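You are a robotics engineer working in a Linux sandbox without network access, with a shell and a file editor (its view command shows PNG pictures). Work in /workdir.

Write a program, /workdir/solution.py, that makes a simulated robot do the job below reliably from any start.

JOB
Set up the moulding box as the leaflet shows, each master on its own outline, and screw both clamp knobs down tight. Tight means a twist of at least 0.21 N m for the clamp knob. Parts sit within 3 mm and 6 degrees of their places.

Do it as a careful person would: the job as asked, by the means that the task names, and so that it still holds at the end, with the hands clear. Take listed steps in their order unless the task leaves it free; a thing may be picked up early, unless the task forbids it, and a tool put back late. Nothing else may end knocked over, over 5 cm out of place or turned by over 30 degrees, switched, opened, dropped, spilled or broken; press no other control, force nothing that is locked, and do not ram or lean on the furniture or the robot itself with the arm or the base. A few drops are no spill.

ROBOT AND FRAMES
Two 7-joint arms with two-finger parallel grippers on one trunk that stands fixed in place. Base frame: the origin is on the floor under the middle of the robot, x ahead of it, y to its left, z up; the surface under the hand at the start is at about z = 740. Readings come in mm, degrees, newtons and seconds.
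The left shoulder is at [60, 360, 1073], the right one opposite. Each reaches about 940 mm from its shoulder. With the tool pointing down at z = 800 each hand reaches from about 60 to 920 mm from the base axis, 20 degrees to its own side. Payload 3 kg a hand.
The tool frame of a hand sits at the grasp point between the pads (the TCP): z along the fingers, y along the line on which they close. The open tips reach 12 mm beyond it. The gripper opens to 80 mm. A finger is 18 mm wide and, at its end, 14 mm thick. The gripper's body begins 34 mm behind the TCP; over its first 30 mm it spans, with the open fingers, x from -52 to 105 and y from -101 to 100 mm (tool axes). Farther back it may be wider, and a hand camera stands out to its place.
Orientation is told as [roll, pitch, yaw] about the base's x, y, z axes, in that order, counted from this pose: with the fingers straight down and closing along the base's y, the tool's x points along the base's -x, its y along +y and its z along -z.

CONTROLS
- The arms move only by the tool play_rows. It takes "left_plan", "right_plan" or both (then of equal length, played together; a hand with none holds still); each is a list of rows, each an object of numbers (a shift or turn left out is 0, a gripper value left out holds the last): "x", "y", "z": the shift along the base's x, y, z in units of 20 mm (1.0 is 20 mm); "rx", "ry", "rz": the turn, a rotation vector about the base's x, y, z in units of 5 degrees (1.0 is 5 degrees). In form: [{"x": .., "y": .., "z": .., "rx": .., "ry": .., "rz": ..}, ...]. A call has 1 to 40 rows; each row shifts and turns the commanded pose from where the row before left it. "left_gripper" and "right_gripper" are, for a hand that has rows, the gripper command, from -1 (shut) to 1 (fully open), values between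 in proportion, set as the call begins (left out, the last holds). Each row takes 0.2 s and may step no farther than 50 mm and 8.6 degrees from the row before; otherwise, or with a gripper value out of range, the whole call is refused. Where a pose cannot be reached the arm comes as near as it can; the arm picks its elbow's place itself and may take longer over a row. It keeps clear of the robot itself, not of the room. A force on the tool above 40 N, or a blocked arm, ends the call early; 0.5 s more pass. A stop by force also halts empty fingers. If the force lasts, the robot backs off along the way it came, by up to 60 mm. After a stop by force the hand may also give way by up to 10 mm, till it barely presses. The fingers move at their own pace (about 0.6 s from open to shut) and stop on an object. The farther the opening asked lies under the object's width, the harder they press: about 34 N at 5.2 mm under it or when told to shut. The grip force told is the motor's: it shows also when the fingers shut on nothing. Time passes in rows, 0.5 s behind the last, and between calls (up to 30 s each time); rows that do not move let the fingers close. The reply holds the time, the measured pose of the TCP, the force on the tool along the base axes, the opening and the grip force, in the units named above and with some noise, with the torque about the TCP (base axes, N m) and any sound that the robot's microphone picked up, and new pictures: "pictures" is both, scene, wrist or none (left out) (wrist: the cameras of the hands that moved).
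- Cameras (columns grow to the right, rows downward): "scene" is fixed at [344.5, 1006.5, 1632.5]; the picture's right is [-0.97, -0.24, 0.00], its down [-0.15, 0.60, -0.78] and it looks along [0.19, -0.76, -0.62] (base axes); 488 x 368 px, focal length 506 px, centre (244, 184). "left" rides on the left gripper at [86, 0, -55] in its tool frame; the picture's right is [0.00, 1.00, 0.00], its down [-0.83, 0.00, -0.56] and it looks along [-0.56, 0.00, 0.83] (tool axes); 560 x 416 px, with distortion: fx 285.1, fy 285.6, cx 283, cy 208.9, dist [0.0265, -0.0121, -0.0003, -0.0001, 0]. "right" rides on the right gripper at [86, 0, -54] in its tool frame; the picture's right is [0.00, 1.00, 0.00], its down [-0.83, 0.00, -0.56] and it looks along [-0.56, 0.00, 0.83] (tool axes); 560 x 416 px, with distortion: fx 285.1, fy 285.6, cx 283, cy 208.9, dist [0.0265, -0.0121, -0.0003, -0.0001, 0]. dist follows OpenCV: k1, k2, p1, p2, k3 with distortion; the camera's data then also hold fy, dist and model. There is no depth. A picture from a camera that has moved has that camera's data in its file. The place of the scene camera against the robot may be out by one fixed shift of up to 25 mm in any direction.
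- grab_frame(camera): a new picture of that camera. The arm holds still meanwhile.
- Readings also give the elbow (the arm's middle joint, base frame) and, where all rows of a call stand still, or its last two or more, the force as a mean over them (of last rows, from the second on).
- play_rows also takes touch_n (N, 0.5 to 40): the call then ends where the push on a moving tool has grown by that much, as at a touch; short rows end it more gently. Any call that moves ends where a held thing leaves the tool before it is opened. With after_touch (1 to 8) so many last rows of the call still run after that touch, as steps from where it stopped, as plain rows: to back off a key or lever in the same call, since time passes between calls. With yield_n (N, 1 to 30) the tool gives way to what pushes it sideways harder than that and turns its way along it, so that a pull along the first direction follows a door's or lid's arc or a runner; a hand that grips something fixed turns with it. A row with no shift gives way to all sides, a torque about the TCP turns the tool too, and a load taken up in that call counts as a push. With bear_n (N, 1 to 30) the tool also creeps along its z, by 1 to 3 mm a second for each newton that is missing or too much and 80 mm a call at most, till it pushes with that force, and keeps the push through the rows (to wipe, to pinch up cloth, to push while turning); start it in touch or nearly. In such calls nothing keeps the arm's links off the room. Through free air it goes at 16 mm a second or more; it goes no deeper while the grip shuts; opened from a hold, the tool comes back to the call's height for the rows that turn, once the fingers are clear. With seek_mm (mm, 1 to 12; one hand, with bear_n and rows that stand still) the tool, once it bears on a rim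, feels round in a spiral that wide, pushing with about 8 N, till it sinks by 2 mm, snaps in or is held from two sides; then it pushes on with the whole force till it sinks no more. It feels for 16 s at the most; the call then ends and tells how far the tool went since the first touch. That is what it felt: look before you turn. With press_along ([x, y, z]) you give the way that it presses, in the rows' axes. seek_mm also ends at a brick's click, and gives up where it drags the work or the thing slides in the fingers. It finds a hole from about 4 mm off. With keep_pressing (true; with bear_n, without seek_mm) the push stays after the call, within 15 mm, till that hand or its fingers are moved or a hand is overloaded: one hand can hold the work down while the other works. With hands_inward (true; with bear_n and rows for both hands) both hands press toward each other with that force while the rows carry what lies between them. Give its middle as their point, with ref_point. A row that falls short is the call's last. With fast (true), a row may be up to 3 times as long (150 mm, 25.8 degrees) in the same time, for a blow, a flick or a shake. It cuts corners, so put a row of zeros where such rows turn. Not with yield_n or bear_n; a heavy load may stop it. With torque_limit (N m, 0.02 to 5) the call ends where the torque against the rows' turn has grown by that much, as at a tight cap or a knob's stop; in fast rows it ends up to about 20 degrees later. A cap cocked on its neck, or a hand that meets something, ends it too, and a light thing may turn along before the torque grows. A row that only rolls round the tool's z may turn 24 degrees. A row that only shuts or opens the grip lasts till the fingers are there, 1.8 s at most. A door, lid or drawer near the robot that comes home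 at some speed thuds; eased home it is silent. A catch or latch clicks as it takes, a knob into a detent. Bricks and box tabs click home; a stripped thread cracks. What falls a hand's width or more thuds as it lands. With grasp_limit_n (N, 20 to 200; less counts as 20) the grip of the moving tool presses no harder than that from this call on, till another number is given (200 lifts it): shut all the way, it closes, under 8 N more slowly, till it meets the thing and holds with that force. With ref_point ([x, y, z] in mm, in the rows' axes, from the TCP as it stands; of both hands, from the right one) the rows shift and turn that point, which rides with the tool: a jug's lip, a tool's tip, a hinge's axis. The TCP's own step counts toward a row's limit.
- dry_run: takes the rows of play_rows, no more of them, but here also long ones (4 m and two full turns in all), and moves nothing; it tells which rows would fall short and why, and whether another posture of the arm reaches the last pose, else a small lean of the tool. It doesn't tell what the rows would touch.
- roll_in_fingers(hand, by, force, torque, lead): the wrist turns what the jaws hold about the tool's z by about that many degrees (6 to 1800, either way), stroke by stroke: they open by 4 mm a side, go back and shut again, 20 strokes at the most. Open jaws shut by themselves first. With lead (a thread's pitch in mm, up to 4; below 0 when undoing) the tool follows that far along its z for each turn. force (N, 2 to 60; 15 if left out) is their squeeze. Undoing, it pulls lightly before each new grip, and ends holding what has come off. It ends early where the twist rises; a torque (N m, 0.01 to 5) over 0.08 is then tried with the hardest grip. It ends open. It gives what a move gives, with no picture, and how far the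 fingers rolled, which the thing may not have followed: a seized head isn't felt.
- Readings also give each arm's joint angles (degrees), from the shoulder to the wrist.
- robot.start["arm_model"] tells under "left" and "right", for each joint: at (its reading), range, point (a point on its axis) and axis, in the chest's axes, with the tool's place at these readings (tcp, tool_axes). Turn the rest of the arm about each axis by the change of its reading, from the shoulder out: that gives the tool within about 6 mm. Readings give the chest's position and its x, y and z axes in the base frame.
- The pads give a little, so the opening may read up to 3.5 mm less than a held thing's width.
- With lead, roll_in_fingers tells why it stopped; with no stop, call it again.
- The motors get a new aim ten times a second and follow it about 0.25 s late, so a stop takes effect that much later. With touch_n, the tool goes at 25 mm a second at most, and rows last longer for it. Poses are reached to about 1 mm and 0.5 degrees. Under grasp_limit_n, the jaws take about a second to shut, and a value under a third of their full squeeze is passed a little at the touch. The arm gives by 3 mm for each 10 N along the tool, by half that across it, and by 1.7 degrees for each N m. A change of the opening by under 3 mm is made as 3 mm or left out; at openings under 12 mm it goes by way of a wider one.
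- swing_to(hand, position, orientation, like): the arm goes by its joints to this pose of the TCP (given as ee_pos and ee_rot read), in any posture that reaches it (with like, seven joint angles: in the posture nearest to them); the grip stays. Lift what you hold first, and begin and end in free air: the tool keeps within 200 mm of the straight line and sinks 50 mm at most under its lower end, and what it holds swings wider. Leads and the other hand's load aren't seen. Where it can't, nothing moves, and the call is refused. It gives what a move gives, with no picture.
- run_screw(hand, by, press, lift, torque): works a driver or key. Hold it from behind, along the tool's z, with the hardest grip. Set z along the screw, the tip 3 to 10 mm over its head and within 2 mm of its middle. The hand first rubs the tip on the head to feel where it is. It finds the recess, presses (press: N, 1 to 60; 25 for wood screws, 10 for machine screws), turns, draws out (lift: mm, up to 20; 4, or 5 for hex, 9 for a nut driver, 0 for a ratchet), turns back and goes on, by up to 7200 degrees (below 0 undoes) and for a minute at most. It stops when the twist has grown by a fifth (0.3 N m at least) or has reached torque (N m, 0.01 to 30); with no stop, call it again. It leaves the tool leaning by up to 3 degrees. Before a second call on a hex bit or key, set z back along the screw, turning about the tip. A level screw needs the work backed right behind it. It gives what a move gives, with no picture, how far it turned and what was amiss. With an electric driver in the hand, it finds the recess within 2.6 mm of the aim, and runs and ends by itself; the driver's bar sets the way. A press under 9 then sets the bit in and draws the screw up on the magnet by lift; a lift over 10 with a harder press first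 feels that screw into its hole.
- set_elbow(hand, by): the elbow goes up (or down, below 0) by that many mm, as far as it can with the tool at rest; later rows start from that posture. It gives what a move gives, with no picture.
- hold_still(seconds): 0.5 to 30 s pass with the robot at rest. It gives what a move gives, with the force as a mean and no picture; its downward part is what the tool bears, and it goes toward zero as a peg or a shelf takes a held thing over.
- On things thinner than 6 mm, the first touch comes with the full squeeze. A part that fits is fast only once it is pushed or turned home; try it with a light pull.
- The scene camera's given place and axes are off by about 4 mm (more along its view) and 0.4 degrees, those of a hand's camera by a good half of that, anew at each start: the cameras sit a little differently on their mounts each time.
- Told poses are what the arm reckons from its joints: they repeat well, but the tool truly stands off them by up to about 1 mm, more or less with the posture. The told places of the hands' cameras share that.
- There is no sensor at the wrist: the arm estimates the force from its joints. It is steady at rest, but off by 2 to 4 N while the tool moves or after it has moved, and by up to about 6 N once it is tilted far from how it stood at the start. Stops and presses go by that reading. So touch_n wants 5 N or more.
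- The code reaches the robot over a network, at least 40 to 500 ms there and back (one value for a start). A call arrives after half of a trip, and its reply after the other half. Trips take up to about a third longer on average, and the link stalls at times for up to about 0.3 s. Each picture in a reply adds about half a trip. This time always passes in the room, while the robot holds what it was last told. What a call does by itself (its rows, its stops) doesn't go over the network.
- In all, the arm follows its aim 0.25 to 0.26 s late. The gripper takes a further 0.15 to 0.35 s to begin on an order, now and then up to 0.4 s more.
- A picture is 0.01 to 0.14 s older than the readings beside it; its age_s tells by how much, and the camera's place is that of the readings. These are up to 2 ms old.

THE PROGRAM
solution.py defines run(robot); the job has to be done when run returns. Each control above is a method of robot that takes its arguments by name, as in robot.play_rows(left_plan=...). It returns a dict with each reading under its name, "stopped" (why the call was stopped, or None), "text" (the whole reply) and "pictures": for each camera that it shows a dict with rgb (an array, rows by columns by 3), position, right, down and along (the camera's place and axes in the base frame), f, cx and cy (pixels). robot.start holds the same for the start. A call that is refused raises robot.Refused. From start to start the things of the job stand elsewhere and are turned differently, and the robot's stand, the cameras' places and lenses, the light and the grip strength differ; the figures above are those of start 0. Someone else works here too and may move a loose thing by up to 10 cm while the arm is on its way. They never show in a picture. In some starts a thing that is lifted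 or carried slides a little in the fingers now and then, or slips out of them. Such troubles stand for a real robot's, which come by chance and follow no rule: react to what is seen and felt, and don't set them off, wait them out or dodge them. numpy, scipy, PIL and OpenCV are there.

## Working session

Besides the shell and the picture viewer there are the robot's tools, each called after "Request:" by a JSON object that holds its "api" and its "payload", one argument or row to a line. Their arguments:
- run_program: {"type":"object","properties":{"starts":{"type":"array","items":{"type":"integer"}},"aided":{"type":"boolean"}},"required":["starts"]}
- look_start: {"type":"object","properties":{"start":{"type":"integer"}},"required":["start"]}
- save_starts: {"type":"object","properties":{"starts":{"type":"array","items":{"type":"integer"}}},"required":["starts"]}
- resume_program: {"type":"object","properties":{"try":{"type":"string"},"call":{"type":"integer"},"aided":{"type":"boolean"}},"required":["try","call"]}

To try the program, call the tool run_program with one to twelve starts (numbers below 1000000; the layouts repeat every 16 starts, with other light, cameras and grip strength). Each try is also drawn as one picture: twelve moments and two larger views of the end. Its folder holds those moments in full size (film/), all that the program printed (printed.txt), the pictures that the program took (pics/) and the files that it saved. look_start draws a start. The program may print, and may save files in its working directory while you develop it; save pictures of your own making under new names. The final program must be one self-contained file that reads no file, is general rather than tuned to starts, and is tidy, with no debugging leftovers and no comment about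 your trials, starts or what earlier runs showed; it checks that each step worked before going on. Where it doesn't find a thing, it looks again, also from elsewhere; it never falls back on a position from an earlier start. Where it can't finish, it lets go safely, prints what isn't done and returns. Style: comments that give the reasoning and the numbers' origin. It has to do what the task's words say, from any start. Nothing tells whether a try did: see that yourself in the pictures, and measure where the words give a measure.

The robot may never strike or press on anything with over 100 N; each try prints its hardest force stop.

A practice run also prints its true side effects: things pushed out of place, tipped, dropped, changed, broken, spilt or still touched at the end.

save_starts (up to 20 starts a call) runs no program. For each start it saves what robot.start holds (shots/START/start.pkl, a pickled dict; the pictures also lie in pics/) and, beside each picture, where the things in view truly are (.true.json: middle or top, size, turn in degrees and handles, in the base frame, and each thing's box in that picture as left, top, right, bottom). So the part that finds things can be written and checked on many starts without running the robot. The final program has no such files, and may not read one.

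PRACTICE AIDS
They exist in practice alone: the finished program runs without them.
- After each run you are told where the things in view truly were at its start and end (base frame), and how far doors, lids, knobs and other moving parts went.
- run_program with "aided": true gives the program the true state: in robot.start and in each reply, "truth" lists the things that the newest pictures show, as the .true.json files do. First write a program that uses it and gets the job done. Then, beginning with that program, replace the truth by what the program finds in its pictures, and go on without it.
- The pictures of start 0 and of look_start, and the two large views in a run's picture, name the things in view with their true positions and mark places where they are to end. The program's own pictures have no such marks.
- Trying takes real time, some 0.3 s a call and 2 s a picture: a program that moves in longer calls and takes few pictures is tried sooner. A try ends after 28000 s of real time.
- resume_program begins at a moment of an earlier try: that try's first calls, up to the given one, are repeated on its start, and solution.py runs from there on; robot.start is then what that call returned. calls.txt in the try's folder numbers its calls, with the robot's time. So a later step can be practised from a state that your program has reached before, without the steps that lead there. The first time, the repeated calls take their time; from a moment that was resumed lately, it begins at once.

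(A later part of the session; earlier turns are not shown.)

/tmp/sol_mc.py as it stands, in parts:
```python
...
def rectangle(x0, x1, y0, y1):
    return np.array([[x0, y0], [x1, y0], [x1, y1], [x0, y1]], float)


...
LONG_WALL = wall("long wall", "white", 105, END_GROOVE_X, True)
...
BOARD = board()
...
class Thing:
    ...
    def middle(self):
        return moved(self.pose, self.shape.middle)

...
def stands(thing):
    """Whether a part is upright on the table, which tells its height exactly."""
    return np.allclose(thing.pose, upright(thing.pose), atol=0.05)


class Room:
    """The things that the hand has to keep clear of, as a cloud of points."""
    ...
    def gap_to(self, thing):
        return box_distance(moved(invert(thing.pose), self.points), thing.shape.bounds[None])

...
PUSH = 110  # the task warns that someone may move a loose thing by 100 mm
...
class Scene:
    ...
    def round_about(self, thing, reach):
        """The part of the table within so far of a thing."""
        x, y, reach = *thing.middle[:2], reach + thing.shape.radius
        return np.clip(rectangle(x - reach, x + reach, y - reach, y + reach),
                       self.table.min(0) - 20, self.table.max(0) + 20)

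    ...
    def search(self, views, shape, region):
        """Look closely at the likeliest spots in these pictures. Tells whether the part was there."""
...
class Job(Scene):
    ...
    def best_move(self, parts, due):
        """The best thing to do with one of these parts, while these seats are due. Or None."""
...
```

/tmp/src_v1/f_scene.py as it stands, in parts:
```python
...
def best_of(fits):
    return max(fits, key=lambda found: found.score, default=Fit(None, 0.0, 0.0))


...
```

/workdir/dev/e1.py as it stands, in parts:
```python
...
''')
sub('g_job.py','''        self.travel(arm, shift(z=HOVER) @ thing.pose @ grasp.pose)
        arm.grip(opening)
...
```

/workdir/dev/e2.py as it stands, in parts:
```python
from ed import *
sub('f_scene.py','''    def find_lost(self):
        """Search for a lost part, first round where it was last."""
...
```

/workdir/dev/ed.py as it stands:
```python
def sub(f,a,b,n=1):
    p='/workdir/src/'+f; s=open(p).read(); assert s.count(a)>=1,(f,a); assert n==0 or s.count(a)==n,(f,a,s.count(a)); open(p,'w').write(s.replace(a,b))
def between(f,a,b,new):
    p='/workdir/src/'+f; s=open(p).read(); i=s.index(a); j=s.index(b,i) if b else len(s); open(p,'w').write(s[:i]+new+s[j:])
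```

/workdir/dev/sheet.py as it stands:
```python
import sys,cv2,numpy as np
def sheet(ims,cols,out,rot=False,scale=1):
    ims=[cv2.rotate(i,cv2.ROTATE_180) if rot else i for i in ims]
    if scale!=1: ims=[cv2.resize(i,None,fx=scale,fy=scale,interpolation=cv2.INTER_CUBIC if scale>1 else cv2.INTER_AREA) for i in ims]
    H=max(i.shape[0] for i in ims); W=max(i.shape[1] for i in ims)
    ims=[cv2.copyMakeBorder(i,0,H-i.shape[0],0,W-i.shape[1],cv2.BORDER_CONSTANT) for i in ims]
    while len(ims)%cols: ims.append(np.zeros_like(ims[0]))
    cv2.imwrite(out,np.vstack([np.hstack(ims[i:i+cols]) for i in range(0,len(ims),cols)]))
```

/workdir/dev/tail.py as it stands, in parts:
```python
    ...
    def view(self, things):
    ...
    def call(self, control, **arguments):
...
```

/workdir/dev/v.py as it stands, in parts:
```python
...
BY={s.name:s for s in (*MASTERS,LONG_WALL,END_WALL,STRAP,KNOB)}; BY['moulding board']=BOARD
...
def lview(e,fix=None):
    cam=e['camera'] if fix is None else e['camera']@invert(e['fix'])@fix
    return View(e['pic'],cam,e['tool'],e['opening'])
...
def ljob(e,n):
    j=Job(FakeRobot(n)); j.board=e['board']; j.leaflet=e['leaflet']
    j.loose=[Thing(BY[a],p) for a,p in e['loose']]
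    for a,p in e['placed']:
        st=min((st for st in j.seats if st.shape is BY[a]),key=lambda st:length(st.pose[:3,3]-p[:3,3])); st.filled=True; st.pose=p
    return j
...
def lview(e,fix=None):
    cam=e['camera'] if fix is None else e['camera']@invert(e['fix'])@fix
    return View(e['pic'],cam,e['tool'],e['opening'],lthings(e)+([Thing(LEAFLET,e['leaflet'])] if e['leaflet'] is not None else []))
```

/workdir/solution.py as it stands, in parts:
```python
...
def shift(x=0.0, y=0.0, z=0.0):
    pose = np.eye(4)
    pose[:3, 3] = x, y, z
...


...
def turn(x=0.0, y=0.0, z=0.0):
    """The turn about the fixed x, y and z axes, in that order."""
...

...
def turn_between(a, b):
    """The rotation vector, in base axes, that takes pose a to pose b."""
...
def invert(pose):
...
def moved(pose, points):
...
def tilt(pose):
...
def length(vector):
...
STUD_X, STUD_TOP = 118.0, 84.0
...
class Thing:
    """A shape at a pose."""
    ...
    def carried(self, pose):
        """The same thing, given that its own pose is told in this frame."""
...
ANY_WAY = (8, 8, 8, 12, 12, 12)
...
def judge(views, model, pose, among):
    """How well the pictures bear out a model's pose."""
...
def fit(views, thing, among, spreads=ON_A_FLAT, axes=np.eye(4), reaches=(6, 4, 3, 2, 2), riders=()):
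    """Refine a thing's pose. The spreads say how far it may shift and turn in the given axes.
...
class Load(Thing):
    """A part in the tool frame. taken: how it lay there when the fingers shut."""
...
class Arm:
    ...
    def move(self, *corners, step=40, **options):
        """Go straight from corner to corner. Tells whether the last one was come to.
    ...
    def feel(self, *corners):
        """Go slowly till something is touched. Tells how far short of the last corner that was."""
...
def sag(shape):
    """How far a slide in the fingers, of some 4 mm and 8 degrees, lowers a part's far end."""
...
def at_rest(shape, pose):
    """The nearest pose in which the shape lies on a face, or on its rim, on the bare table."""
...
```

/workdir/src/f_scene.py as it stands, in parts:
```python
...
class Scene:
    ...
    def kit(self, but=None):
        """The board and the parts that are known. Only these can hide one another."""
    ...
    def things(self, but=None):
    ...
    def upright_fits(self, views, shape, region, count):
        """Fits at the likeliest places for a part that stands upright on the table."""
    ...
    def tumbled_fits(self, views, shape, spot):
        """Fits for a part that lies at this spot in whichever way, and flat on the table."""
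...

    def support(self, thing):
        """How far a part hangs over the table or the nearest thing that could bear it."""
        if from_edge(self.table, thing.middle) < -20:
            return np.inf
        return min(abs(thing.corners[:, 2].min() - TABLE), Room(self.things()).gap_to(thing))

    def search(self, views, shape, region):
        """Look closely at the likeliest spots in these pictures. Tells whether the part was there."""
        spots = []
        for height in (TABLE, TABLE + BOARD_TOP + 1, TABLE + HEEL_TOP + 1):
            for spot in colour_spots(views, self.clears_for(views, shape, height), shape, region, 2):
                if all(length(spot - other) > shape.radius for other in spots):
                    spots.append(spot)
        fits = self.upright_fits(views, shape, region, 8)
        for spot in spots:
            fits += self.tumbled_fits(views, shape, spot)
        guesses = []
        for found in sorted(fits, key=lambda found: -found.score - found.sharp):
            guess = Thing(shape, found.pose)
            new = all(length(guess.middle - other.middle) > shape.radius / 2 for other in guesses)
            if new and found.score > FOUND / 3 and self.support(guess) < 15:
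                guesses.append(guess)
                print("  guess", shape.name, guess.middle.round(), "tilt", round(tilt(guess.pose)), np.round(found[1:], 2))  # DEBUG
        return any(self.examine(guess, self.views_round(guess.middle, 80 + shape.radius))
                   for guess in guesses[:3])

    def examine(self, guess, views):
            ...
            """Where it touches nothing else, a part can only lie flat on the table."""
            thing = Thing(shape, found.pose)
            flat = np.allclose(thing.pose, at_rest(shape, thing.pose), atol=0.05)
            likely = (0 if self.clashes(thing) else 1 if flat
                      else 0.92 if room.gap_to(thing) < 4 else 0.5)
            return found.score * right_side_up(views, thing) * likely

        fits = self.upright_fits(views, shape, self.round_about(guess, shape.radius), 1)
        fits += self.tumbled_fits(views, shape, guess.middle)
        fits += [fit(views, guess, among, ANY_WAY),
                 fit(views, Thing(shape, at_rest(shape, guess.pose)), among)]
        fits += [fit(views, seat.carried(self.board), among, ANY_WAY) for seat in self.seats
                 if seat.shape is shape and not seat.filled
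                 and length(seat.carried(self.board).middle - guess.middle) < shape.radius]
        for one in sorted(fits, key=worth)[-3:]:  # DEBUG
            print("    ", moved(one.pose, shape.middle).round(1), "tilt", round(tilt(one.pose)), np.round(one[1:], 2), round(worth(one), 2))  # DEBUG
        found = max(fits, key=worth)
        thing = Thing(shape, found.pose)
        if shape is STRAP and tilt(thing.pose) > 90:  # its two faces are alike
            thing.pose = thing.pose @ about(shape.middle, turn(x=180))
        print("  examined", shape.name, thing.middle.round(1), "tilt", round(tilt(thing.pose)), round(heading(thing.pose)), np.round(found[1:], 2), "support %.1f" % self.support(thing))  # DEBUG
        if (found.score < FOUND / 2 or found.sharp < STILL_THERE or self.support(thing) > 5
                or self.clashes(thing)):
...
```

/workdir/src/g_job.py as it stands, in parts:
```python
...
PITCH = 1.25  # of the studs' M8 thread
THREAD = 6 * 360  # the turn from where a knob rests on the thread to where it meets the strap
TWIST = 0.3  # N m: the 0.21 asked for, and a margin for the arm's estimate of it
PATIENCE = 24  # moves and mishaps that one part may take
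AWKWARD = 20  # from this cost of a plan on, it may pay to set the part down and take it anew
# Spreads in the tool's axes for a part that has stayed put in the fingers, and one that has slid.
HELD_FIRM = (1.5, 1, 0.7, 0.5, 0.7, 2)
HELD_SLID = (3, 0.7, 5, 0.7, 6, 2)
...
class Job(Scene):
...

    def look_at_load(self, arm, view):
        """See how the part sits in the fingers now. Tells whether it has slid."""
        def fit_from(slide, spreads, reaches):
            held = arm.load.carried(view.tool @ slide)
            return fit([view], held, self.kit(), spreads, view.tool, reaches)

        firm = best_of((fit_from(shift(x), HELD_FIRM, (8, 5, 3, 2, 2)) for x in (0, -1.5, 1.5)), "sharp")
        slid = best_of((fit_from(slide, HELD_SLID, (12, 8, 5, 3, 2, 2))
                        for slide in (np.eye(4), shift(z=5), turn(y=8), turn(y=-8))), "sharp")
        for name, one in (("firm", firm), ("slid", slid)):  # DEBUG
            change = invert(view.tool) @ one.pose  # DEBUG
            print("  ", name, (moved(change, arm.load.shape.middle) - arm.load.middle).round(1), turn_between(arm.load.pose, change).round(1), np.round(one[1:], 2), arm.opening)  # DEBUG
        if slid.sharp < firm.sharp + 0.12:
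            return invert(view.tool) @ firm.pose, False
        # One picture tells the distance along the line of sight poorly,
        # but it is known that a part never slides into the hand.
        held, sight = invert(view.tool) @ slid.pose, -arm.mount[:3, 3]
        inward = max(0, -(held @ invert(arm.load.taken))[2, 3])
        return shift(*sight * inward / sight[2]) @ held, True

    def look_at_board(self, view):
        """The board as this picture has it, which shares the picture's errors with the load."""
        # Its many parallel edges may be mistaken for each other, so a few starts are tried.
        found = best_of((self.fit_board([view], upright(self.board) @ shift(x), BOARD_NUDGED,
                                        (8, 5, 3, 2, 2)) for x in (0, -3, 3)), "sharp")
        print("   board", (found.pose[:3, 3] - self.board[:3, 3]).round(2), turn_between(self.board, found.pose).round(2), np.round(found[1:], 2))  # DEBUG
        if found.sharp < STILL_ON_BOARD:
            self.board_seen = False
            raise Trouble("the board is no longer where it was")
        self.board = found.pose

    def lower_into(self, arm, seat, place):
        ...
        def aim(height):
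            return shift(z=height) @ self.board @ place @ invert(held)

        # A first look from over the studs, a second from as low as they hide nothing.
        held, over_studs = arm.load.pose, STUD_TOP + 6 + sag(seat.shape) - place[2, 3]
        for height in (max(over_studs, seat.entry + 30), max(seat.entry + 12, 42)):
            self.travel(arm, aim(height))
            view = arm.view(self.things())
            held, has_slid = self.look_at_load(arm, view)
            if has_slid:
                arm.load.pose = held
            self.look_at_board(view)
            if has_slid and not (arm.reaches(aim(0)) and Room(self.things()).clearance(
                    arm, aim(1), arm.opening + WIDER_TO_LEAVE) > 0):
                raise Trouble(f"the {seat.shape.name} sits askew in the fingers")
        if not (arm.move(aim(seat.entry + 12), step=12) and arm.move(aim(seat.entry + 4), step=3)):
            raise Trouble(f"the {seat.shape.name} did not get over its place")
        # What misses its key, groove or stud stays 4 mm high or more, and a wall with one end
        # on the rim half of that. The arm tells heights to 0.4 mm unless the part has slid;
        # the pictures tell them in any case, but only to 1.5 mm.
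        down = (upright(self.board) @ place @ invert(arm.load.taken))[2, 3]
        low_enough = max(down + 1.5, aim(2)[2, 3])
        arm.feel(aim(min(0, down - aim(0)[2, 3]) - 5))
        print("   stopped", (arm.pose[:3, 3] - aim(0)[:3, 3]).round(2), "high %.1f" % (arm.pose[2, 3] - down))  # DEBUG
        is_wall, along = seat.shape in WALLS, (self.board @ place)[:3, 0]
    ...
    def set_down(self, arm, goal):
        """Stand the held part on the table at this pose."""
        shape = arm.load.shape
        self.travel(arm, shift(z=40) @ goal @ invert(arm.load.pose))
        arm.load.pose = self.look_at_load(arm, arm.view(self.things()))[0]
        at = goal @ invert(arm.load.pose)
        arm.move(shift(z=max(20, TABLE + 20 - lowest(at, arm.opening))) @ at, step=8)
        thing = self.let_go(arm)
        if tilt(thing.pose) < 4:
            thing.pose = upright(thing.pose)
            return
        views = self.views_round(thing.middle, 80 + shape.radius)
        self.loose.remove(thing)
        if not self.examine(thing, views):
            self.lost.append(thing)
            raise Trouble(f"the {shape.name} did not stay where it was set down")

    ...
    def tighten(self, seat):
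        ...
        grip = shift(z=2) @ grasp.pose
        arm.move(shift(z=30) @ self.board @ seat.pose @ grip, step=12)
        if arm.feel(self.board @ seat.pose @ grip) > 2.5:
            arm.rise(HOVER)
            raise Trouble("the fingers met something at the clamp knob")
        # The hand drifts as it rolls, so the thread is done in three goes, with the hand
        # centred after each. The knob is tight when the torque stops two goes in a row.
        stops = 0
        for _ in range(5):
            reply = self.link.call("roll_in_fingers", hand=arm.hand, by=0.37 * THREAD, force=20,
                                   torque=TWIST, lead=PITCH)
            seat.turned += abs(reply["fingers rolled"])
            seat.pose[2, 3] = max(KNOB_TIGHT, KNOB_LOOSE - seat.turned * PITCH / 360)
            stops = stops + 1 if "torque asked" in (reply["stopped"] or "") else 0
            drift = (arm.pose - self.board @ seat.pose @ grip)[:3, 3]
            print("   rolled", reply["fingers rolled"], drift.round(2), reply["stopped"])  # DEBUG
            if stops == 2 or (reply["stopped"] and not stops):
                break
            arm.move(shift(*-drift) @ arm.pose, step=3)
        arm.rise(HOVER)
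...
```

```bash
cd /workdir; cp solution.py /tmp/old_solution.py; cd dev; cat ed.py; python3 - <<'E'
from ed import *
between('g_job.py','    def look_at_load(self, arm, view):','    def look_at_board(self, view):','''    def look_at_load(self, arm, view):
        """See how the part sits in the fingers now. Tells whether it has slid."""
        load, among, sight = arm.load, self.kit(), -arm.mount[:3, 3]

        def fit_from(held, spreads, reaches):
            thing = Thing(load.shape, view.tool @ held)
            return fit([view], thing, among, spreads, view.tool, reaches)

        def outward(found):
            """One picture tells a distance poorly, but a part never slides into the hand."""
            held = invert(view.tool) @ found.pose
            inward = max(0, -(held @ invert(load.taken))[2, 3])
            held = shift(*sight * inward / sight[2]) @ held
            return judge([view], [Thing(load.shape, np.eye(4))], view.tool @ held, among)

        firm = best_of((fit_from(shift(x) @ load.taken, HELD_FIRM, (8, 5, 3, 2, 2))
                        for x in (0, -1.5, 1.5)), "sharp")
        slid = best_of((outward(fit_from(slide @ load.pose, HELD_SLID, (12, 8, 5, 3, 2, 2)))
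                        for slide in (np.eye(4), shift(z=5), turn(y=8), turn(y=-8))), "sharp")
        for name, one in (("firm", firm), ("slid", slid)):  # DEBUG
            change = invert(view.tool) @ one.pose  # DEBUG
            print("  ", name, (moved(change, load.shape.middle) - moved(load.taken, load.shape.middle)).round(1), turn_between(load.taken, change).round(1), np.round(one[1:], 2), arm.opening)  # DEBUG
        has_slid = slid.sharp > firm.sharp + 0.12  # the freer fit gains up to 0.1 by chance
        load.pose = invert(view.tool) @ (slid if has_slid else firm).pose
        return has_slid

''')
sub('g_job.py','''            return shift(z=height) @ self.board @ place @ invert(held)

        # A first look from over the studs, a second from as low as they hide nothing.
        held, over_studs = arm.load.pose, STUD_TOP + 6 + sag(seat.shape) - place[2, 3]
''','''            return shift(z=height) @ self.board @ place @ invert(arm.load.pose)

        # A first look from over the studs, a second from as low as they hide nothing.
        over_studs = STUD_TOP + 6 + sag(seat.shape) - place[2, 3]
''')
sub('g_job.py','''            held, has_slid = self.look_at_load(arm, view)
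            if has_slid:
                arm.load.pose = held
''','''            has_slid = self.look_at_load(arm, view)
''')
sub('g_job.py','''        arm.load.pose = self.look_at_load(arm, arm.view(self.things()))[0]
''','''        self.look_at_load(arm, arm.view(self.things()))
''')
sub('g_job.py','''        if not (arm.move(aim(seat.entry + 12), step=12) and arm.move(aim(seat.entry + 4), step=3)):
''','''        if arm.feel(aim(seat.entry + 12)) > 4 or arm.feel(aim(seat.entry + 4)) > 4:
''')
sub('g_job.py','''TWIST = 0.3  # N m: the 0.21 asked for, and a margin for the arm's estimate of it
''','''TWIST = 0.3  # N m: the 0.21 asked for, and a margin for the arm's estimate of it
LEAST_TWIST = 0.24  # with half the margin, for fingers that slip before they get to TWIST
''')
sub('g_job.py','''        for _ in range(5):
            reply = self.link.call("roll_in_fingers", hand=arm.hand, by=0.37 * THREAD, force=20,
                                   torque=TWIST, lead=PITCH)
''','''        for _ in range(6):
            slipping = seat.turned > THREAD + 180
            reply = self.link.call("roll_in_fingers", hand=arm.hand, by=0.37 * THREAD, force=20,
                                   torque=LEAST_TWIST if slipping else TWIST, lead=PITCH)
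''')
sub('f_scene.py','''    def support(self, thing):''','''    def seat_fits(self, views, shape):
        """Fits for a part that has not quite gone into one of the empty seats."""
        return [fit(views, seat.carried(self.board), self.kit(), ANY_WAY, reaches=reaches)
                for seat in self.seats if seat.shape is shape and not seat.filled
                for reaches in ((6, 4, 3, 2, 2), (12, 8, 5, 3, 2))]

    def support(self, thing):''')
sub('f_scene.py','''        fits = self.upright_fits(views, shape, region, 8)
''','''        fits = self.upright_fits(views, shape, region, 8) + self.seat_fits(views, shape)
''')
sub('f_scene.py','''        fits += self.tumbled_fits(views, shape, guess.middle)
        fits += [fit(views, guess, among, ANY_WAY),
                 fit(views, Thing(shape, at_rest(shape, guess.pose)), among)]
        fits += [fit(views, seat.carried(self.board), among, ANY_WAY) for seat in self.seats
                 if seat.shape is shape and not seat.filled
                 and length(seat.carried(self.board).middle - guess.middle) < shape.radius]
''','''        fits += self.tumbled_fits(views, shape, guess.middle) + self.seat_fits(views, shape)
        fits += [fit(views, guess, among, ANY_WAY),
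                 fit(views, Thing(shape, at_rest(shape, guess.pose)), among)]
''')
E
cd ..; ./build.sh dev/tail.py; cd dev
cat > t66.py <<'E'
# look_at_load old against new on cached episodes
from v import *
import io,contextlib,importlib.util
np.set_printoptions(suppress=True,precision=1,linewidth=200)
EP=pickle.load(open('/tmp/eps.pkl','rb'))
def one(ep):
    out=[]; sh=BY[ep['pics'][0]['e']['load'][0]]; load=Load(sh,ep['taken'])
    for p in ep['pics'][:4]:
        e=p['e']; e['pic']['rgb']=cv2.imdecode(e['pic']['rgb'],1); j=ljob(e,ep['n']%16); arm=j.arms[e['hand']=='right']; arm.load=load
        e['load']=(sh.name,load.pose)
        with contextlib.redirect_stdout(io.StringIO()): s=j.look_at_load(arm,lview(e))
        d=load.middle-moved(load.taken,sh.middle)
        out.append((ep['run'],ep['n'],p['i'],sh.name,s,bool(p['slid'][2][0]>=p['firm'][2][0]+.12),p['err'],d,round(tilt(e['tool']@load.pose)),p['t']['tilt'],turn_between(load.taken,load.pose)))
    return out
if __name__=='__main__':
    from multiprocessing import Pool
    R=sum(Pool(2).map(one,EP,1),[])
    for r in R:
        if r[4] or r[5] or length(r[6]-r[7])>3 or abs(r[8]-r[9])>3: print(*r[:4],'new' if r[4] else '-','old' if r[5] else '-','true',r[6],'est',r[7],'tilt est/true',r[8],r[9],r[10])
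    print(len(R))
E
export OMP_NUM_THREADS=1; time python3 t66.py
```

```text
def sub(f,a,b,n=1):
    p='/workdir/src/'+f; s=open(p).read(); assert s.count(a)>=1,(f,a); assert n==0 or s.count(a)==n,(f,a,s.count(a)); open(p,'w').write(s.replace(a,b))
def between(f,a,b,new):
    p='/workdir/src/'+f; s=open(p).read(); i=s.index(a); j=s.index(b,i) if b else len(s); open(p,'w').write(s[:i]+new+s[j:])
16 236 27 long wall new old true [-0.1  0.5  0.3] est [-0.3  0.1  3.3] tilt est/true 1 0 [-0.3  0.3  0.3]
16 238 43 clamp strap new old true [1.7 0.2 5.5] est [1.5 0.1 5.1] tilt est/true 8 7 [-0.2  7.9  0.1]
16 240 44 long wall new old true [ 0.8 -0.2  0.5] est [-0.3 -0.6  4.5] tilt est/true 1 0 [-0.2  0.7  0.1]
16 240 45 long wall new - true [ 1.1 -0.2  0.3] est [-0.3  0.1  4.4] tilt est/true 0 1 [-0.3  1.  -0.3]
16 245 38 long wall new - true [0.1 0.3 0.4] est [-0.4  0.2  3.1] tilt est/true 0 1 [-0.2  0.5 -0.2]
17 253 20 frog master - - true [-0.1 -0.8  0.2] est [-1.  -1.2 -0. ] tilt est/true 0 4 [ 0.3 -0.3 -3.8]
17 256 52 clamp knob - - true [-3.4  0.6 -2.3] est [-0.   1.1 -2.3] tilt est/true 0 0 [ 0.1  0.  -0.5]
19 267 41 clamp strap - old true [0.8 0.7 1.9] est [ 0.2 -0.2  0.9] tilt est/true 0 0 [-0.  -0.2 -0. ]
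19 267 42 clamp strap new old true [1.6 1.1 1.3] est [-3.6 -0.3  4.7] tilt est/true 10 13 [-0.2 -3.7 -0.4]
19 270 36 butterfly master - - true [ 56.8  -1.2 144.9] est [ 1.3 -0.2 -0.2] tilt est/true 20 90 [-0.  -0.   0.3]
20 272 31 butterfly master - old true [ 0.7  0.4 -0.3] est [-0.4  0.6 -0.9] tilt est/true 9 11 [ 0.1 -1.  -0.1]
20 278 52 frog master - old true [-0.7  0.1 -0.6] est [ 2.4  0.3 -3.2] tilt est/true 10 7 [0.1 0.3 0.2]
20 286 60 long wall new old true [-1.4 -0.5  0.2] est [-0.9 -0.4  4.4] tilt est/true 1 0 [-0.5  1.  -0.1]
20 286 61 long wall new - true [-1.5  0.  -0. ] est [-0.8 -0.5  4.4] tilt est/true 0 1 [-0.5  0.9  0. ]
21 290 34 long wall new old true [ 0.7 -0.4 -0. ] est [ 0.1 -0.3  3.5] tilt est/true 1 0 [-0.4  0.5 -0. ]
21 293 63 end wall - - true [ 0.7 -0.   2.5] est [ 1.5 -0.1  0.2] tilt est/true 0 4 [0.  0.4 0.5]
21 293 64 end wall - - true [ 0.3 -0.4  2.4] est [ 1.4 -0.1  0.3] tilt est/true 0 4 [-0.1  0.6  0.5]
22 310 35 end wall - - true [1.5 0.  1.9] est [ 1.7 -0.4  0.1] tilt est/true 0 4 [-0.2  0.4  0.1]
22 310 36 end wall new old true [ 1.8 -0.2  1.9] est [ 2.2 -0.3  1.1] tilt est/true 4 4 [-0.3  4.2 -0. ]
23 318 33 long wall - old true [ 1.2 -0.2 -0.4] est [0.1 0.  0.7] tilt est/true 0 0 [ 0.  -0.2 -0.2]
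23 318 36 long wall - old true [ 0.7 -0.6 -1.2] est [-0.3 -0.2  2. ] tilt est/true 1 1 [-0.5 -0.9  0.1]
23 319 35 heart master - - true [ 4.4  0.1 -2.1] est [ 0.7  1.  -0.1] tilt est/true 1 2 [ 0.   0.8 -0. ]
23 319 65 end wall new old true [1.5 0.2 0.4] est [-1.8 -0.2  5.8] tilt est/true 2 2 [ 0.2  1.9 -0.8]
23 319 82 clamp knob - old true [ 2.6  0.8 -0.9] est [-0.8 -0.1 -0.1] tilt est/true 0 0 [-0.  -0.2 -0.2]
23 319 83 clamp knob - old true [3.  1.1 0.2] est [ 0.8  1.1 -1. ] tilt est/true 7 8 [ 0.  -0.3 -0.1]
23 321 25 long wall new old true [ 0.2  1.  -0.5] est [-0.1  0.1  4. ] tilt est/true 2 1 [-0.6  0.6 -0.2]
23 322 27 long wall new old true [ 1.1 -0.6 -0.2] est [-0.  -0.5  3.6] tilt est/true 0 0 [-0.4  0.4  0.1]
253
real	0m27.230s
user	0m52.546s
sys	0m0.660s
```

```bash
cd /workdir/dev; export OMP_NUM_THREADS=1; cat mktail.py; cat > t67.py <<'E'
from v import *
np.set_printoptions(suppress=True,linewidth=200,legacy="1.25")
L=load('23_318'); j=ljob(L[41],318%16); j.table=rectangle(350,1014,-470,716)
for s in j.seats: s.checked=s.filled
V=[lview(e) for e in L[41:44]]
j.views_round=lambda spot,h,arm=None:[lview(e) for e in L[38:41]]
print(j.search(V,LONG_WALL,j.round_about(j.seats[3].carried(j.board),PUSH)))
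print([(t.shape.name,t.middle.round(1)) for t in j.loose],[t for t in L[41]['truth'] if t['name']=='long wall'])
part=j.loose[-1]; print(stands(part),Room([Thing(BOARD,j.board)]).gap_to(part))
m=j.best_move([part],[s for s in j.steps[1]]); print(m)
E
python3 t67.py
```

```text
# dev tail with deliberate drops by layout:  mktail.py "{0:[('long wall','topple')],...}"
from v import *
boards={s:[t for t in truth(s) if t['name']=='moulding board'][0]['centre'][:2] for s in range(16)}
s=open('tail.py').read()
hook='''    BOARDS = %r
    PLAN = %s
    plain_lower = Job.lower_into
    todo = []
    rng = np.random.default_rng(int(robot.start["pictures"]["left"]["rgb"].sum()))
    def lower_into(self, arm, seat, place):
        if not todo:
            layout = min(BOARDS, key=lambda k: length(self.board[:2, 3] - BOARDS[k]))
            todo.extend([None] + PLAN.get(layout, []))
        for entry in todo[1:]:
            if entry[0] in seat.shape.name:
                if entry[1] == "skip":
                    todo.remove(entry); break
                todo.remove(entry)
                now = arm.load.carried(arm.pose)
                if entry[1] == "topple":
                    room = Room(self.things())
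                    side = max((-1, 1), key=lambda side: room.gap_to(Thing(now.shape, shift(z=-30) @ now.pose @ shift(y=-side * 35))))
                    arm.move(about(arm.pose[:3, 3], spin(side * 22 * now.pose[:3, 0])) @ arm.pose)
                elif entry[1] == "tumble":
                    arm.move(shift(z=35) @ arm.pose @ turn(y=35 * np.sign(arm.pose[0, 0])))
                else:
                    off = shift(*rng.uniform(-30, 30, 2)) if len(entry) < 3 else shift(*entry[2])
                    self.travel(arm, shift(z=STUD_TOP + 12 - place[2, 3]) @ self.board @ off @ place @ turn(z=rng.uniform(-15, 15)) @ invert(arm.load.pose))
                print("SABOTAGE", entry)
                load, arm.load = arm.load, None
                arm.grip(80); arm.grip(0)
                arm.load = load
                raise Dropped(arm)
        return plain_lower(self, arm, seat, place)
    Job.lower_into = lower_into
    plain_take = Job.take
    def take(self, thing, plan):
        for entry in todo[1:]:
            if entry[0] == "flip":
                todo.remove(entry); arm = plan.arm
                self.travel(arm, arm.home)
                r = self.link.call("swing_to", hand=arm.hand, position=arm.home[:3, 3].tolist(), orientation=[0, 0, 0], like=[-143 * arm.side, 23, 160 * arm.side, 149, 0, 54, 37 * arm.side])
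                print("SABOTAGE flip", arm.hand, arm.reading("joint angles"))
        return plain_take(self, thing, plan)
    Job.take = take
    job = Job(robot)
'''%(boards,sys.argv[1])
open('tail2.py','w').write(s.replace("    job = Job(robot)\n",hook))
  guess long wall [554. 119. 779.] tilt 1 [   0.97    0.91 1518.61]
  guess long wall [642. 112. 771.] tilt 50 [   0.69    0.34 1680.87]
  guess long wall [561. -89. 830.] tilt 71 [  0.38   0.26 566.37]
     [553.5 118.7 778.6] tilt 2 [   0.93    0.86 1405.05] 0.79
     [553.5 118.7 778.6] tilt 2 [   0.93    0.86 1406.3 ] 0.79
     [553.5 118.7 778.6] tilt 2 [   0.93    0.86 1406.3 ] 0.79
  examined long wall [553.5 118.7 778.6] tilt 2 91 [   0.93    0.86 1406.3 ] support 0.0
True
[('end wall', array([575.9, 404.2, 762. ])), ('end wall', array([522.6, 406.5, 762. ])), ('clamp strap', array([459.9, 327.6, 745. ])), ('clamp knob', array([ 522.8, -261.3,  748.5])), ('long wall', array([623., 409., 762.])), ('clamp knob', array([ 571.5, -120.8,  748.5])), ('clamp strap', array([787.1,  75. , 745. ])), ('long wall', array([553.5, 118.7, 778.6]))] [{'name': 'long wall', 'centre': [622.0, 409.0, 762.0], 'size': [210.0, 10.0, 44.0], 'yaw': -89.0, 'tilt': 0, 'foot_top_z': [740.0, 784.0]}, {'name': 'long wall', 'centre': [553.0, 119.0, 779.0], 'size': [210.0, 10.0, 44.0], 'yaw': -89.0, 'tilt': 1, 'foot_top_z': [754.0, 803.0]}]
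False 0.0
Move(part=<solution.Thing object at 0x7f96684d7050>, seat=<solution.Seat object at 0x7f967e730770>, plan=Plan(cost=3.290928471022501, arm=<solution.Arm object at 0x7f966a79d010>, grasp=Grasp(pose=array([[ 1., -0.,  0., 25.],
       [-0., -1.,  0.,  0.],
       [ 0.,  0., -1., 36.],
       [ 0.,  0.,  0.,  1.]]), width=10.000000000000005, cost=0.0), goal=array([[ -0.00393027,  -0.99999228,  -0.00000276, 554.22485365],
       [  0.99999228,  -0.00393027,  -0.0000307 , 113.20471562],
       [  0.00003069,  -0.00000288,   1.        , 754.0007578 ],
       [  0.        ,   0.        ,   0.        ,   1.        ]])))
```

```bash
cd /workdir; cat src/e_planning.py
```

```text
# ---------------------------------------------------------------- planning

Grasp = namedtuple("Grasp", "pose width cost")  # the TCP's pose in the part's frame
Plan = namedtuple("Plan", "cost arm grasp goal")  # goal: the pose in which the part is left
HOVER = 55.0  # from this high over a grasp, the camera has the part in mid-picture
WIDER_TO_TAKE, WIDER_TO_LEAVE = 12.0, 7.0
# Turns at which flat pads meet a master's outline squarely from both sides, best first.
FIRM_TURNS = {FROG: (0, 140, 45, 90, 20, 160), HEART: (30, 145, 90, 10, 42),
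              BUTTERFLY: (0, 55, 125, 85)}
HANDY = np.array([540.0, 0.0])  # both arms reach this place on the table with ease


def cost_of(plan):
    return plan.cost if plan else np.inf


def hand_boxes(opening):
    """The hand as boxes (x0, x1, y0, y1, z0, z1) in the tool frame, from pictures of it."""
    boxes = [(-23, 23, -102, 102, -45, -34), (-30, 30, -103, 103, -112, -45),  # body
             (-53, -28, -20, 20, -83, -43), (28, 80, -7, 7, -100, -68),  # plug, camera's stalk
             (75, 108, -20, 20, -85, -47), (100, 117, -20, 20, -80, -56),  # camera
             (-48, 48, -103, 98, -155, -112), (-55, 55, -55, 55, -290, -155)]  # wrist
    for inner, outer, z0, z1 in ((0, 14, -7, 12), (2, 21, -17, -7), (8, 27, -34, -17)):
        boxes += [(-10, 10, opening / 2 + inner, opening / 2 + outer, z0, z1),
                  (-10, 10, -opening / 2 - outer, -opening / 2 - inner, z0, z1)]
    return np.array(boxes, float).reshape(-1, 3, 2)


def box_distance(points, boxes):
    """The least distance from any of the points to any of the boxes."""
    if len(points) == 0:
        return np.inf
    outside = np.maximum(boxes[:, None, :, 0] - points, points - boxes[:, None, :, 1])
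    return float(np.sqrt((np.maximum(outside, 0) ** 2).sum(2).min()))


def lowest(pose, opening, load=None):
    """The height of the lowest point of the hand and of its load."""
    height = pose[2, 3] + (hand_boxes(opening) * pose[2, :3, None]).min(2).sum(1).min()
    return min(height, load.carried(pose).corners[:, 2].min()) if load else height


def sag(shape):
    """How far a slide in the fingers, of some 4 mm and 8 degrees, lowers a part's far end."""
    return 4 + 0.14 * shape.radius


def on_table(shape, pose):
    """The pose raised or lowered so that the shape touches the table."""
    return shift(z=TABLE - moved(pose, shape.corners)[:, 2].min()) @ pose


def upright(pose):
    """The pose set flat on the table."""
    return shift(*pose[:2, 3], TABLE) @ turn(z=heading(pose))


def at_rest(shape, pose):
    """The nearest pose in which the shape lies on a face, or on its rim, on the bare table."""
    up = pose[2, :3]
    if shape in WALLS or shape is STRAP or abs(up[2]) > 0.7:
        up = np.sign(up) * (np.arange(3) == np.abs(up).argmax())
    else:
        up = unit(up * (1, 1, 0))
    return on_table(shape, about(moved(pose, shape.middle), upended(pose[:3, :3] @ up)) @ pose)


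def stands(thing):
    """Whether a part is upright on the table, which tells its height exactly."""
    return np.allclose(thing.pose, upright(thing.pose), atol=0.05)


class Room:
    """The things that the hand has to keep clear of, as a cloud of points."""

    def __init__(self, things):
        self.points = np.vstack([np.zeros((0, 3))]
                                + [moved(thing.pose, thing.shape.skin) for thing in things])

    def gap_to(self, thing):
        return box_distance(moved(invert(thing.pose), self.points), thing.shape.bounds[None])

    def clearance(self, arm, pose, opening, load=None):
        """The gap between these things and the hand with its load, up to 30 mm."""
        points = self.points[self.points[:, 2] > lowest(pose, opening, load) - 30]
        points = points[np.abs(points[:, :2] - pose[:2, 3]).max(1) < 380]
        local, boxes = moved(invert(pose), points), hand_boxes(opening)
        near = ((local > boxes[..., 0].min(0) - 30) & (local < boxes[..., 1].max(0) + 30)).all(1)
        gap = min(30, box_distance(local[near], boxes))
        if len(points):  # the wrist's housing is a ball of some 65 mm
            gap = min(gap, np.linalg.norm(points - arm.posture(pose).wrist, axis=1).min() - 65)
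        if load:
            gap = min(gap, box_distance(moved(invert(load.pose), local), load.shape.bounds[None]))
        return gap

    def access(self, arm, pose, opening):
        """What it costs to come straight down to a pose and to leave it; inf if it can't be."""
        column = [shift(z=height) @ pose for height in (0, 20, HOVER, 90)]
        if lowest(pose, opening) < TABLE + 1 or not all(map(arm.reaches, column[::3])):
            return np.inf
        gaps = []
        for at in column:
            gaps.append(self.clearance(arm, at, opening))
            if gaps[-1] < 1.2:
                return np.inf
        posture = arm.posture(pose)
        across = ramp(-arm.side * arm.bearing(pose[:3, 3]), 30, 60)  # over to the other side
        failures = sum(np.less(apart(pose, other), (70, 8)).all() for other in arm.shunned)
        return (10 / min(gaps) + 4 * ramp(gaps[-1], 20, 5) + 40 / posture.slack
                + (posture.twist / 130) ** 4 + 2 * across + 6 * failures)

    def route(self, arm, goal):
        """Corners of a free way to the goal: up, across and down.

        It runs as low as it safely can, but always higher than a standing
        wall, as loose things may have been moved. Where the leaflet is in the
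        way, it draws back toward the shoulder first.
        """
        def drawn_back(pose, by):
            inward = (arm.shoulder - pose[:3, 3]) * (1, 1, 0)
            return shift(*inward * min(by / length(inward), 0.35)) @ pose

        ends = (arm.pose, goal)
        hand = (arm.opening, arm.load and arm.load.carried(shift(z=sag(arm.load.shape) - 5)))
        if length((goal - arm.pose)[:2, 3]) < 8 and apart(*ends)[1] < 8:  # just up or down
            return [goal]
        needed = min(10, *(self.clearance(arm, shift(z=HOVER) @ end, *hand) - 1 for end in ends))
        for back, level in itertools.product((0, 70, 150, 240), (56, 76, 96, 120, 170, 240)):
            high = [shift(z=max(0, TABLE + level - lowest(end, *hand))) @ end for end in ends]
            across = [high[0], *(drawn_back(at, back) for at in high if back), high[1]]
            way = itertools.chain(*(arm.line(a, b, 15) for a, b in zip(across, across[1:])))
            if all(arm.posture(at).slack > 0.5 and lowest(at, *hand) > TABLE + 50
                   and self.clearance(arm, at, *hand) > needed for at in way):
                corners = [*across, goal]
                return [b for a, b in zip([ends[0]] + corners, corners)
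                        if not np.allclose(a, b)] or [goal]
        raise Trouble("there is no free way for the hand")


def pinch(shape, frame):
    """A frame moved midway between pads that close along its y, and their distance then."""
    points = moved(invert(frame), shape.edges[0])
    touched = points[np.abs(points[:, 0]) < 9, 1]
    width = 32.0 if shape is KNOB else np.ptp(touched)  # pads meet the knob's lobes
    return frame @ shift(y=(touched.min() + touched.max()) / 2), width


def seating_grasps(shape):
    """The grasps from above with which a part can be put in its seat."""
    # Each spot: the part's turn under the hand, x along the pads, the TCP's height, a cost.
    leans = (0, 10, -10, 20, -20, 30, -30)
    if shape is LONG_WALL:
        # Taken off its middle, the notch that is nearer to the camera is in the picture.
        spots = [(yaw, x, 36, cost) for yaw in (0, 180)
                 for x, cost in ((-25, 0), (-45, 2), (25, 3), (-65, 5))]
    elif shape is END_WALL:
        # Off its middle and high up, or the hand would meet the stud beside it.
        spots = [(yaw, x, z, abs(x) / 50 + z / 10 - 4)
                 for yaw in (0, 180) for x in (0, -20, 20) for z in (40, 43)]
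    elif shape is STRAP:
        spots = [(yaw, x * sign, 0, cost) for yaw, sign in ((0, 1), (180, -1))
                 for x, cost in ((2, 0), (-8, 1), (16, 2))]
    elif shape is KNOB:
        # It is turned about the tool's axis, so the hand leans no more than the pads give.
        spots, leans = [(yaw, 0, 15, 0) for yaw in range(0, 360, 60)], (0, 3, -3)
    else:
        spots = [(yaw + half, 0, 14, rank / 2) for half in (0, 180)
                 for rank, yaw in enumerate(FIRM_TURNS[shape])]
    found = []
    for yaw, x, z, cost in spots:
        frame, width = pinch(shape, turn(z=yaw) @ shift(x))
        for lean in leans:
            # The lowest corner of the pads stays 1.6 mm over the part's underside.
            z_tips = 1.6 + 12 * np.cos(np.radians(lean)) + 10 * np.sin(np.radians(abs(lean)))
            pose = frame @ shift(z=max(z, z_tips)) @ turn(y=lean) @ DOWN
            found.append(Grasp(pose, width, cost + abs(lean) / 5 + (shape is KNOB) * abs(lean)))
    return found


def ways_to_seat(room, arms, shape, pose, wider=WIDER_TO_LEAVE):
    """The hands and grasps with which a part can be left at this pose, cheapest first."""
    ways = [Plan(grasp.cost + room.access(arm, pose @ twin @ grasp.pose, grasp.width + wider),
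                 arm, grasp, pose @ twin)
            for grasp in seating_grasps(shape) for arm in arms for twin in shape.twins]
    return sorted((way for way in ways if way.cost < np.inf), key=cost_of)


def seating_plan(room, thing, ways):
    """The best of these ways, given that the part has to be taken where it is. Or None."""
    best = None
    for way in ways if tilt(thing.pose) < 25 else ():
        if way.cost + 1 >= cost_of(best):
            break
        cost = way.cost + room.access(way.arm, thing.pose @ way.grasp.pose,
                                      way.grasp.width + WIDER_TO_TAKE)
        if cost < cost_of(best):
            best = way._replace(cost=cost)
    return best


def pinches(thing, as_it_lies):
    """Frames on a part for the middle between the pads, with y as the closing line."""
    shape = thing.shape
    if shape in WALLS:
        out = 70 if shape is LONG_WALL else 22  # as near to an end as the notch allows
        frames = [shift(x, 0, z) for x in (0, -out, out) for z in (10, 36)]
        frames += [shift(x, y, 0) @ turn(x=90) for x in (-out, out) for y in (-3, 3)]
    elif shape is STRAP:
        frames = [shift(x, 0, z) for x in (2, -10, 20) for z in (2, 8)]
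        frames += [shift(0, y, z) @ turn(z=90) for y in (-4, 4) for z in (2, 8)]
    else:
        yaws = FIRM_TURNS.get(shape, range(0, 180, 15))
        if 30 < tilt(thing.pose) < 150:  # on its edge, just one line across its outline is level
            level = np.degrees(np.arctan2(thing.pose[2, 1], thing.pose[2, 0]))
            yaws = [level, *(yaw for yaw in FIRM_TURNS.get(shape, ())
                             if 5 < abs(wrap(yaw - level, 180)) < 25)]
        frames = [turn(z=yaw) @ shift(z=z) for yaw in yaws
                  for z in ((8, 13) if shape is KNOB else (4, 8, 12))]
    if as_it_lies and shape not in WALLS:  # by its faces it can be carried, though not laid flat
        frames.append(turn(x=90, z=FIRM_TURNS.get(shape, [0])[0]))
    return [pinch(shape, frame) for frame in frames]


def next_rests(thing, frame):
    """How a part, pinched in this frame, can be stood: (its direction that is up, a cost).

    The hand can turn a part by a quarter turn at most, about the closing line.
    So a part that is upside down first goes on its edge, and a wall that lies
    flat, which the pads can take only by its edges, first goes on its end.
    """
    shape, closing = thing.shape, frame[:3, 1]
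    if abs(closing[2]) < 0.5 and tilt(thing.pose) < 115:
        # A low part that is let go at a slant just falls flat.
        slants = (0,) if shape in WALLS else (0, -10, 10, -20, 20, -30, 30)
        return [(moved(spin(slant * closing), UP), abs(slant) / 6) for slant in slants]
    slants = (0,) if shape in WALLS else (0, -4, 4, -8, 8)
    return [(moved(spin(slant * closing), side * frame[:3, 0]), 8 + abs(slant) / 2)
            for side in (-1, 1) for slant in slants]


def turning_grasps(thing, as_it_lies=False):
    """Grasps with which a part can be brought nearer to upright: (grasp, what is then up)."""
    found, now_up = [], thing.pose[2, :3]
    same = [(at_rest(thing.shape, thing.pose)[2, :3], 0)]
    for frame, width in pinches(thing, as_it_lies):
        closing, anchor = frame[:3, 1], frame[:3, 3]
        if abs(closing @ now_up) > 0.6:
            continue
        opening = width + WIDER_TO_TAKE
        level = unit(np.cross(closing, now_up))
        # Pads that meet a master askew roll it over the table till they meet it squarely.
        askew = min((abs(wrap(yaw - heading(frame), 180))
                     for yaw in FIRM_TURNS.get(thing.shape, ())), default=0)
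        for (up, cost), side, lean, depth in itertools.product(
                same if as_it_lies else next_rests(thing, frame),
                (-1, 1), range(-40, 60, 5), (2.5, 9)):
            pose = np.eye(4)
            pose[:3, :3] = np.c_[side * level, side * closing, np.cross(level, closing)]
            pose = pose @ turn(y=lean) @ DOWN
            lean_then = np.degrees(np.arccos(np.clip(-pose[:3, 2] @ up, -1, 1)))
            no_gain = up[2] < 0.8 and up @ now_up > 0.9
            if lean_then > 60 or (no_gain and not as_it_lies):
                continue
            # Start with the anchor well on the pads, then keep the hand off the table.
            pose[:3, 3] = anchor - depth * pose[:3, 2]
            rest = on_table(thing.shape, upended(up))
            for stand, margin in ((thing.pose, 1.6), (rest, 2.6)):
                pose[:3, 3] += stand[2, :3] * max(0, TABLE + margin - lowest(stand @ pose, opening))
            x, _, z = moved(invert(pose), anchor)
            if not (abs(x) < 7.5 and z < 10):
                continue
            # Pads that end short of a rounded part's widest place slide off it.
            skin = moved(invert(pose), thing.shape.skin)
            across = skin[(np.abs(skin[:, 0]) < 9) & (skin[:, 2] < 9), 1]
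            full = thing.shape not in MASTERS or np.ptp(across) > width - 0.5
            if full and box_distance(skin, hand_boxes(opening + 8)) > 2:
                cost += (abs(lean) + lean_then + length(anchor - thing.shape.middle)) / 20
                cost += (x ** 2 + (z - 2.5) ** 2) / 25 + (askew / 7) ** 2
                found.append((Grasp(pose, width, cost), up))
    return sorted(found, key=lambda entry: entry[0].cost)


def from_edge(table, points):
    """How far within the table's outline the outermost of these points is."""
    points = np.atleast_2d(points)[:, :2]
    return min((points - table.min(0)).min(), (table.max(0) - points).min())


def free_spots(room, table, around):
    """Places on the table, with a cost: those around a point and with room are cheap."""
    spots = []
    for spot in itertools.product(*map(np.arange, table.min(0), table.max(0), (30, 30))):
        free = min(np.linalg.norm(room.points[:, :2] - spot, axis=1).min(), from_edge(table, spot))
        if free > 40:
            spots.append((length(spot - around[:2]) / 70 + 400 / min(free, 130), spot))
    return sorted(spots, key=lambda entry: entry[0])


def resting_plan(room, table, arm, thing, grasp, up, around, cost_after=lambda goal: 0):
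    """Where on the table this arm can best stand a part that it holds so, with `up` up."""
    shape = thing.shape
    rest = on_table(shape, upended(up))
    # Where the finger tips stand out under the part, it is let go that much higher.
    lift = max(0, TABLE + 1.5 - lowest(rest @ grasp.pose, grasp.width + WIDER_TO_TAKE))
    rest = shift(*-moved(rest, shape.middle)[:2], lift) @ rest
    plans = []
    for spot_cost, spot in free_spots(room, table, around)[:150]:
        stood = [Thing(shape, shift(*spot) @ turn(z=yaw) @ rest) for yaw in range(0, 360, 30)]
        here = [Plan(spot_cost + apart(one.pose, thing.pose)[1] / 120
                     + room.access(arm, one.pose @ grasp.pose, grasp.width + WIDER_TO_TAKE),
                     arm, grasp, one.pose)
                for one in stood if from_edge(table, one.corners) > 30 and room.gap_to(one) > 22]
        plans += sorted((plan for plan in here if plan.cost < np.inf), key=cost_of)[:4]
        if len(plans) >= 100:
            break
    # Working out what comes after is slow, so only the likeliest are followed up.
    best = None
    for rank, plan in enumerate(sorted(plans, key=cost_of)[:40]):
        if best and (rank >= 12 or plan.cost + 4 >= best.cost):
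            break
        cost = plan.cost + cost_after(plan.goal)
        if cost < cost_of(best):
            best = plan._replace(cost=cost)
    return best


def turning_plan(room, arms, thing, table, ways):
    """The best way to stand a part elsewhere, more upright, so that the work can go on.

    Where there is no room to turn it, it is first carried into the open as it lies.
    """
    def takes(part, count, as_it_lies=False):
        found = []
        for grasp, up in turning_grasps(part, as_it_lies):
            if len(found) == count and grasp.cost + 1 >= found[-1][0]:
                break
            found += [(grasp.cost + room.access(arm, part.pose @ grasp.pose,
                                                grasp.width + WIDER_TO_TAKE), arm, grasp, up)
                      for arm in arms]
            found = sorted((one for one in found if one[0] < np.inf), key=lambda one: one[0])[:count]
        return found

    def cost_after(goal):
        if tilt(goal) < 45:
            return cost_of(seating_plan(room, Thing(thing.shape, upright(goal)), ways))
        return min((one[0] for one in takes(Thing(thing.shape, goal), 1)), default=np.inf)

    for as_it_lies in (False, True) if ways else ():
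        for cost, arm, grasp, up in takes(thing, 5, as_it_lies):
            plan = resting_plan(room, table, arm, thing, grasp, up, HANDY, cost_after)
            if plan:
                return plan._replace(cost=cost + plan.cost)
    return None
```

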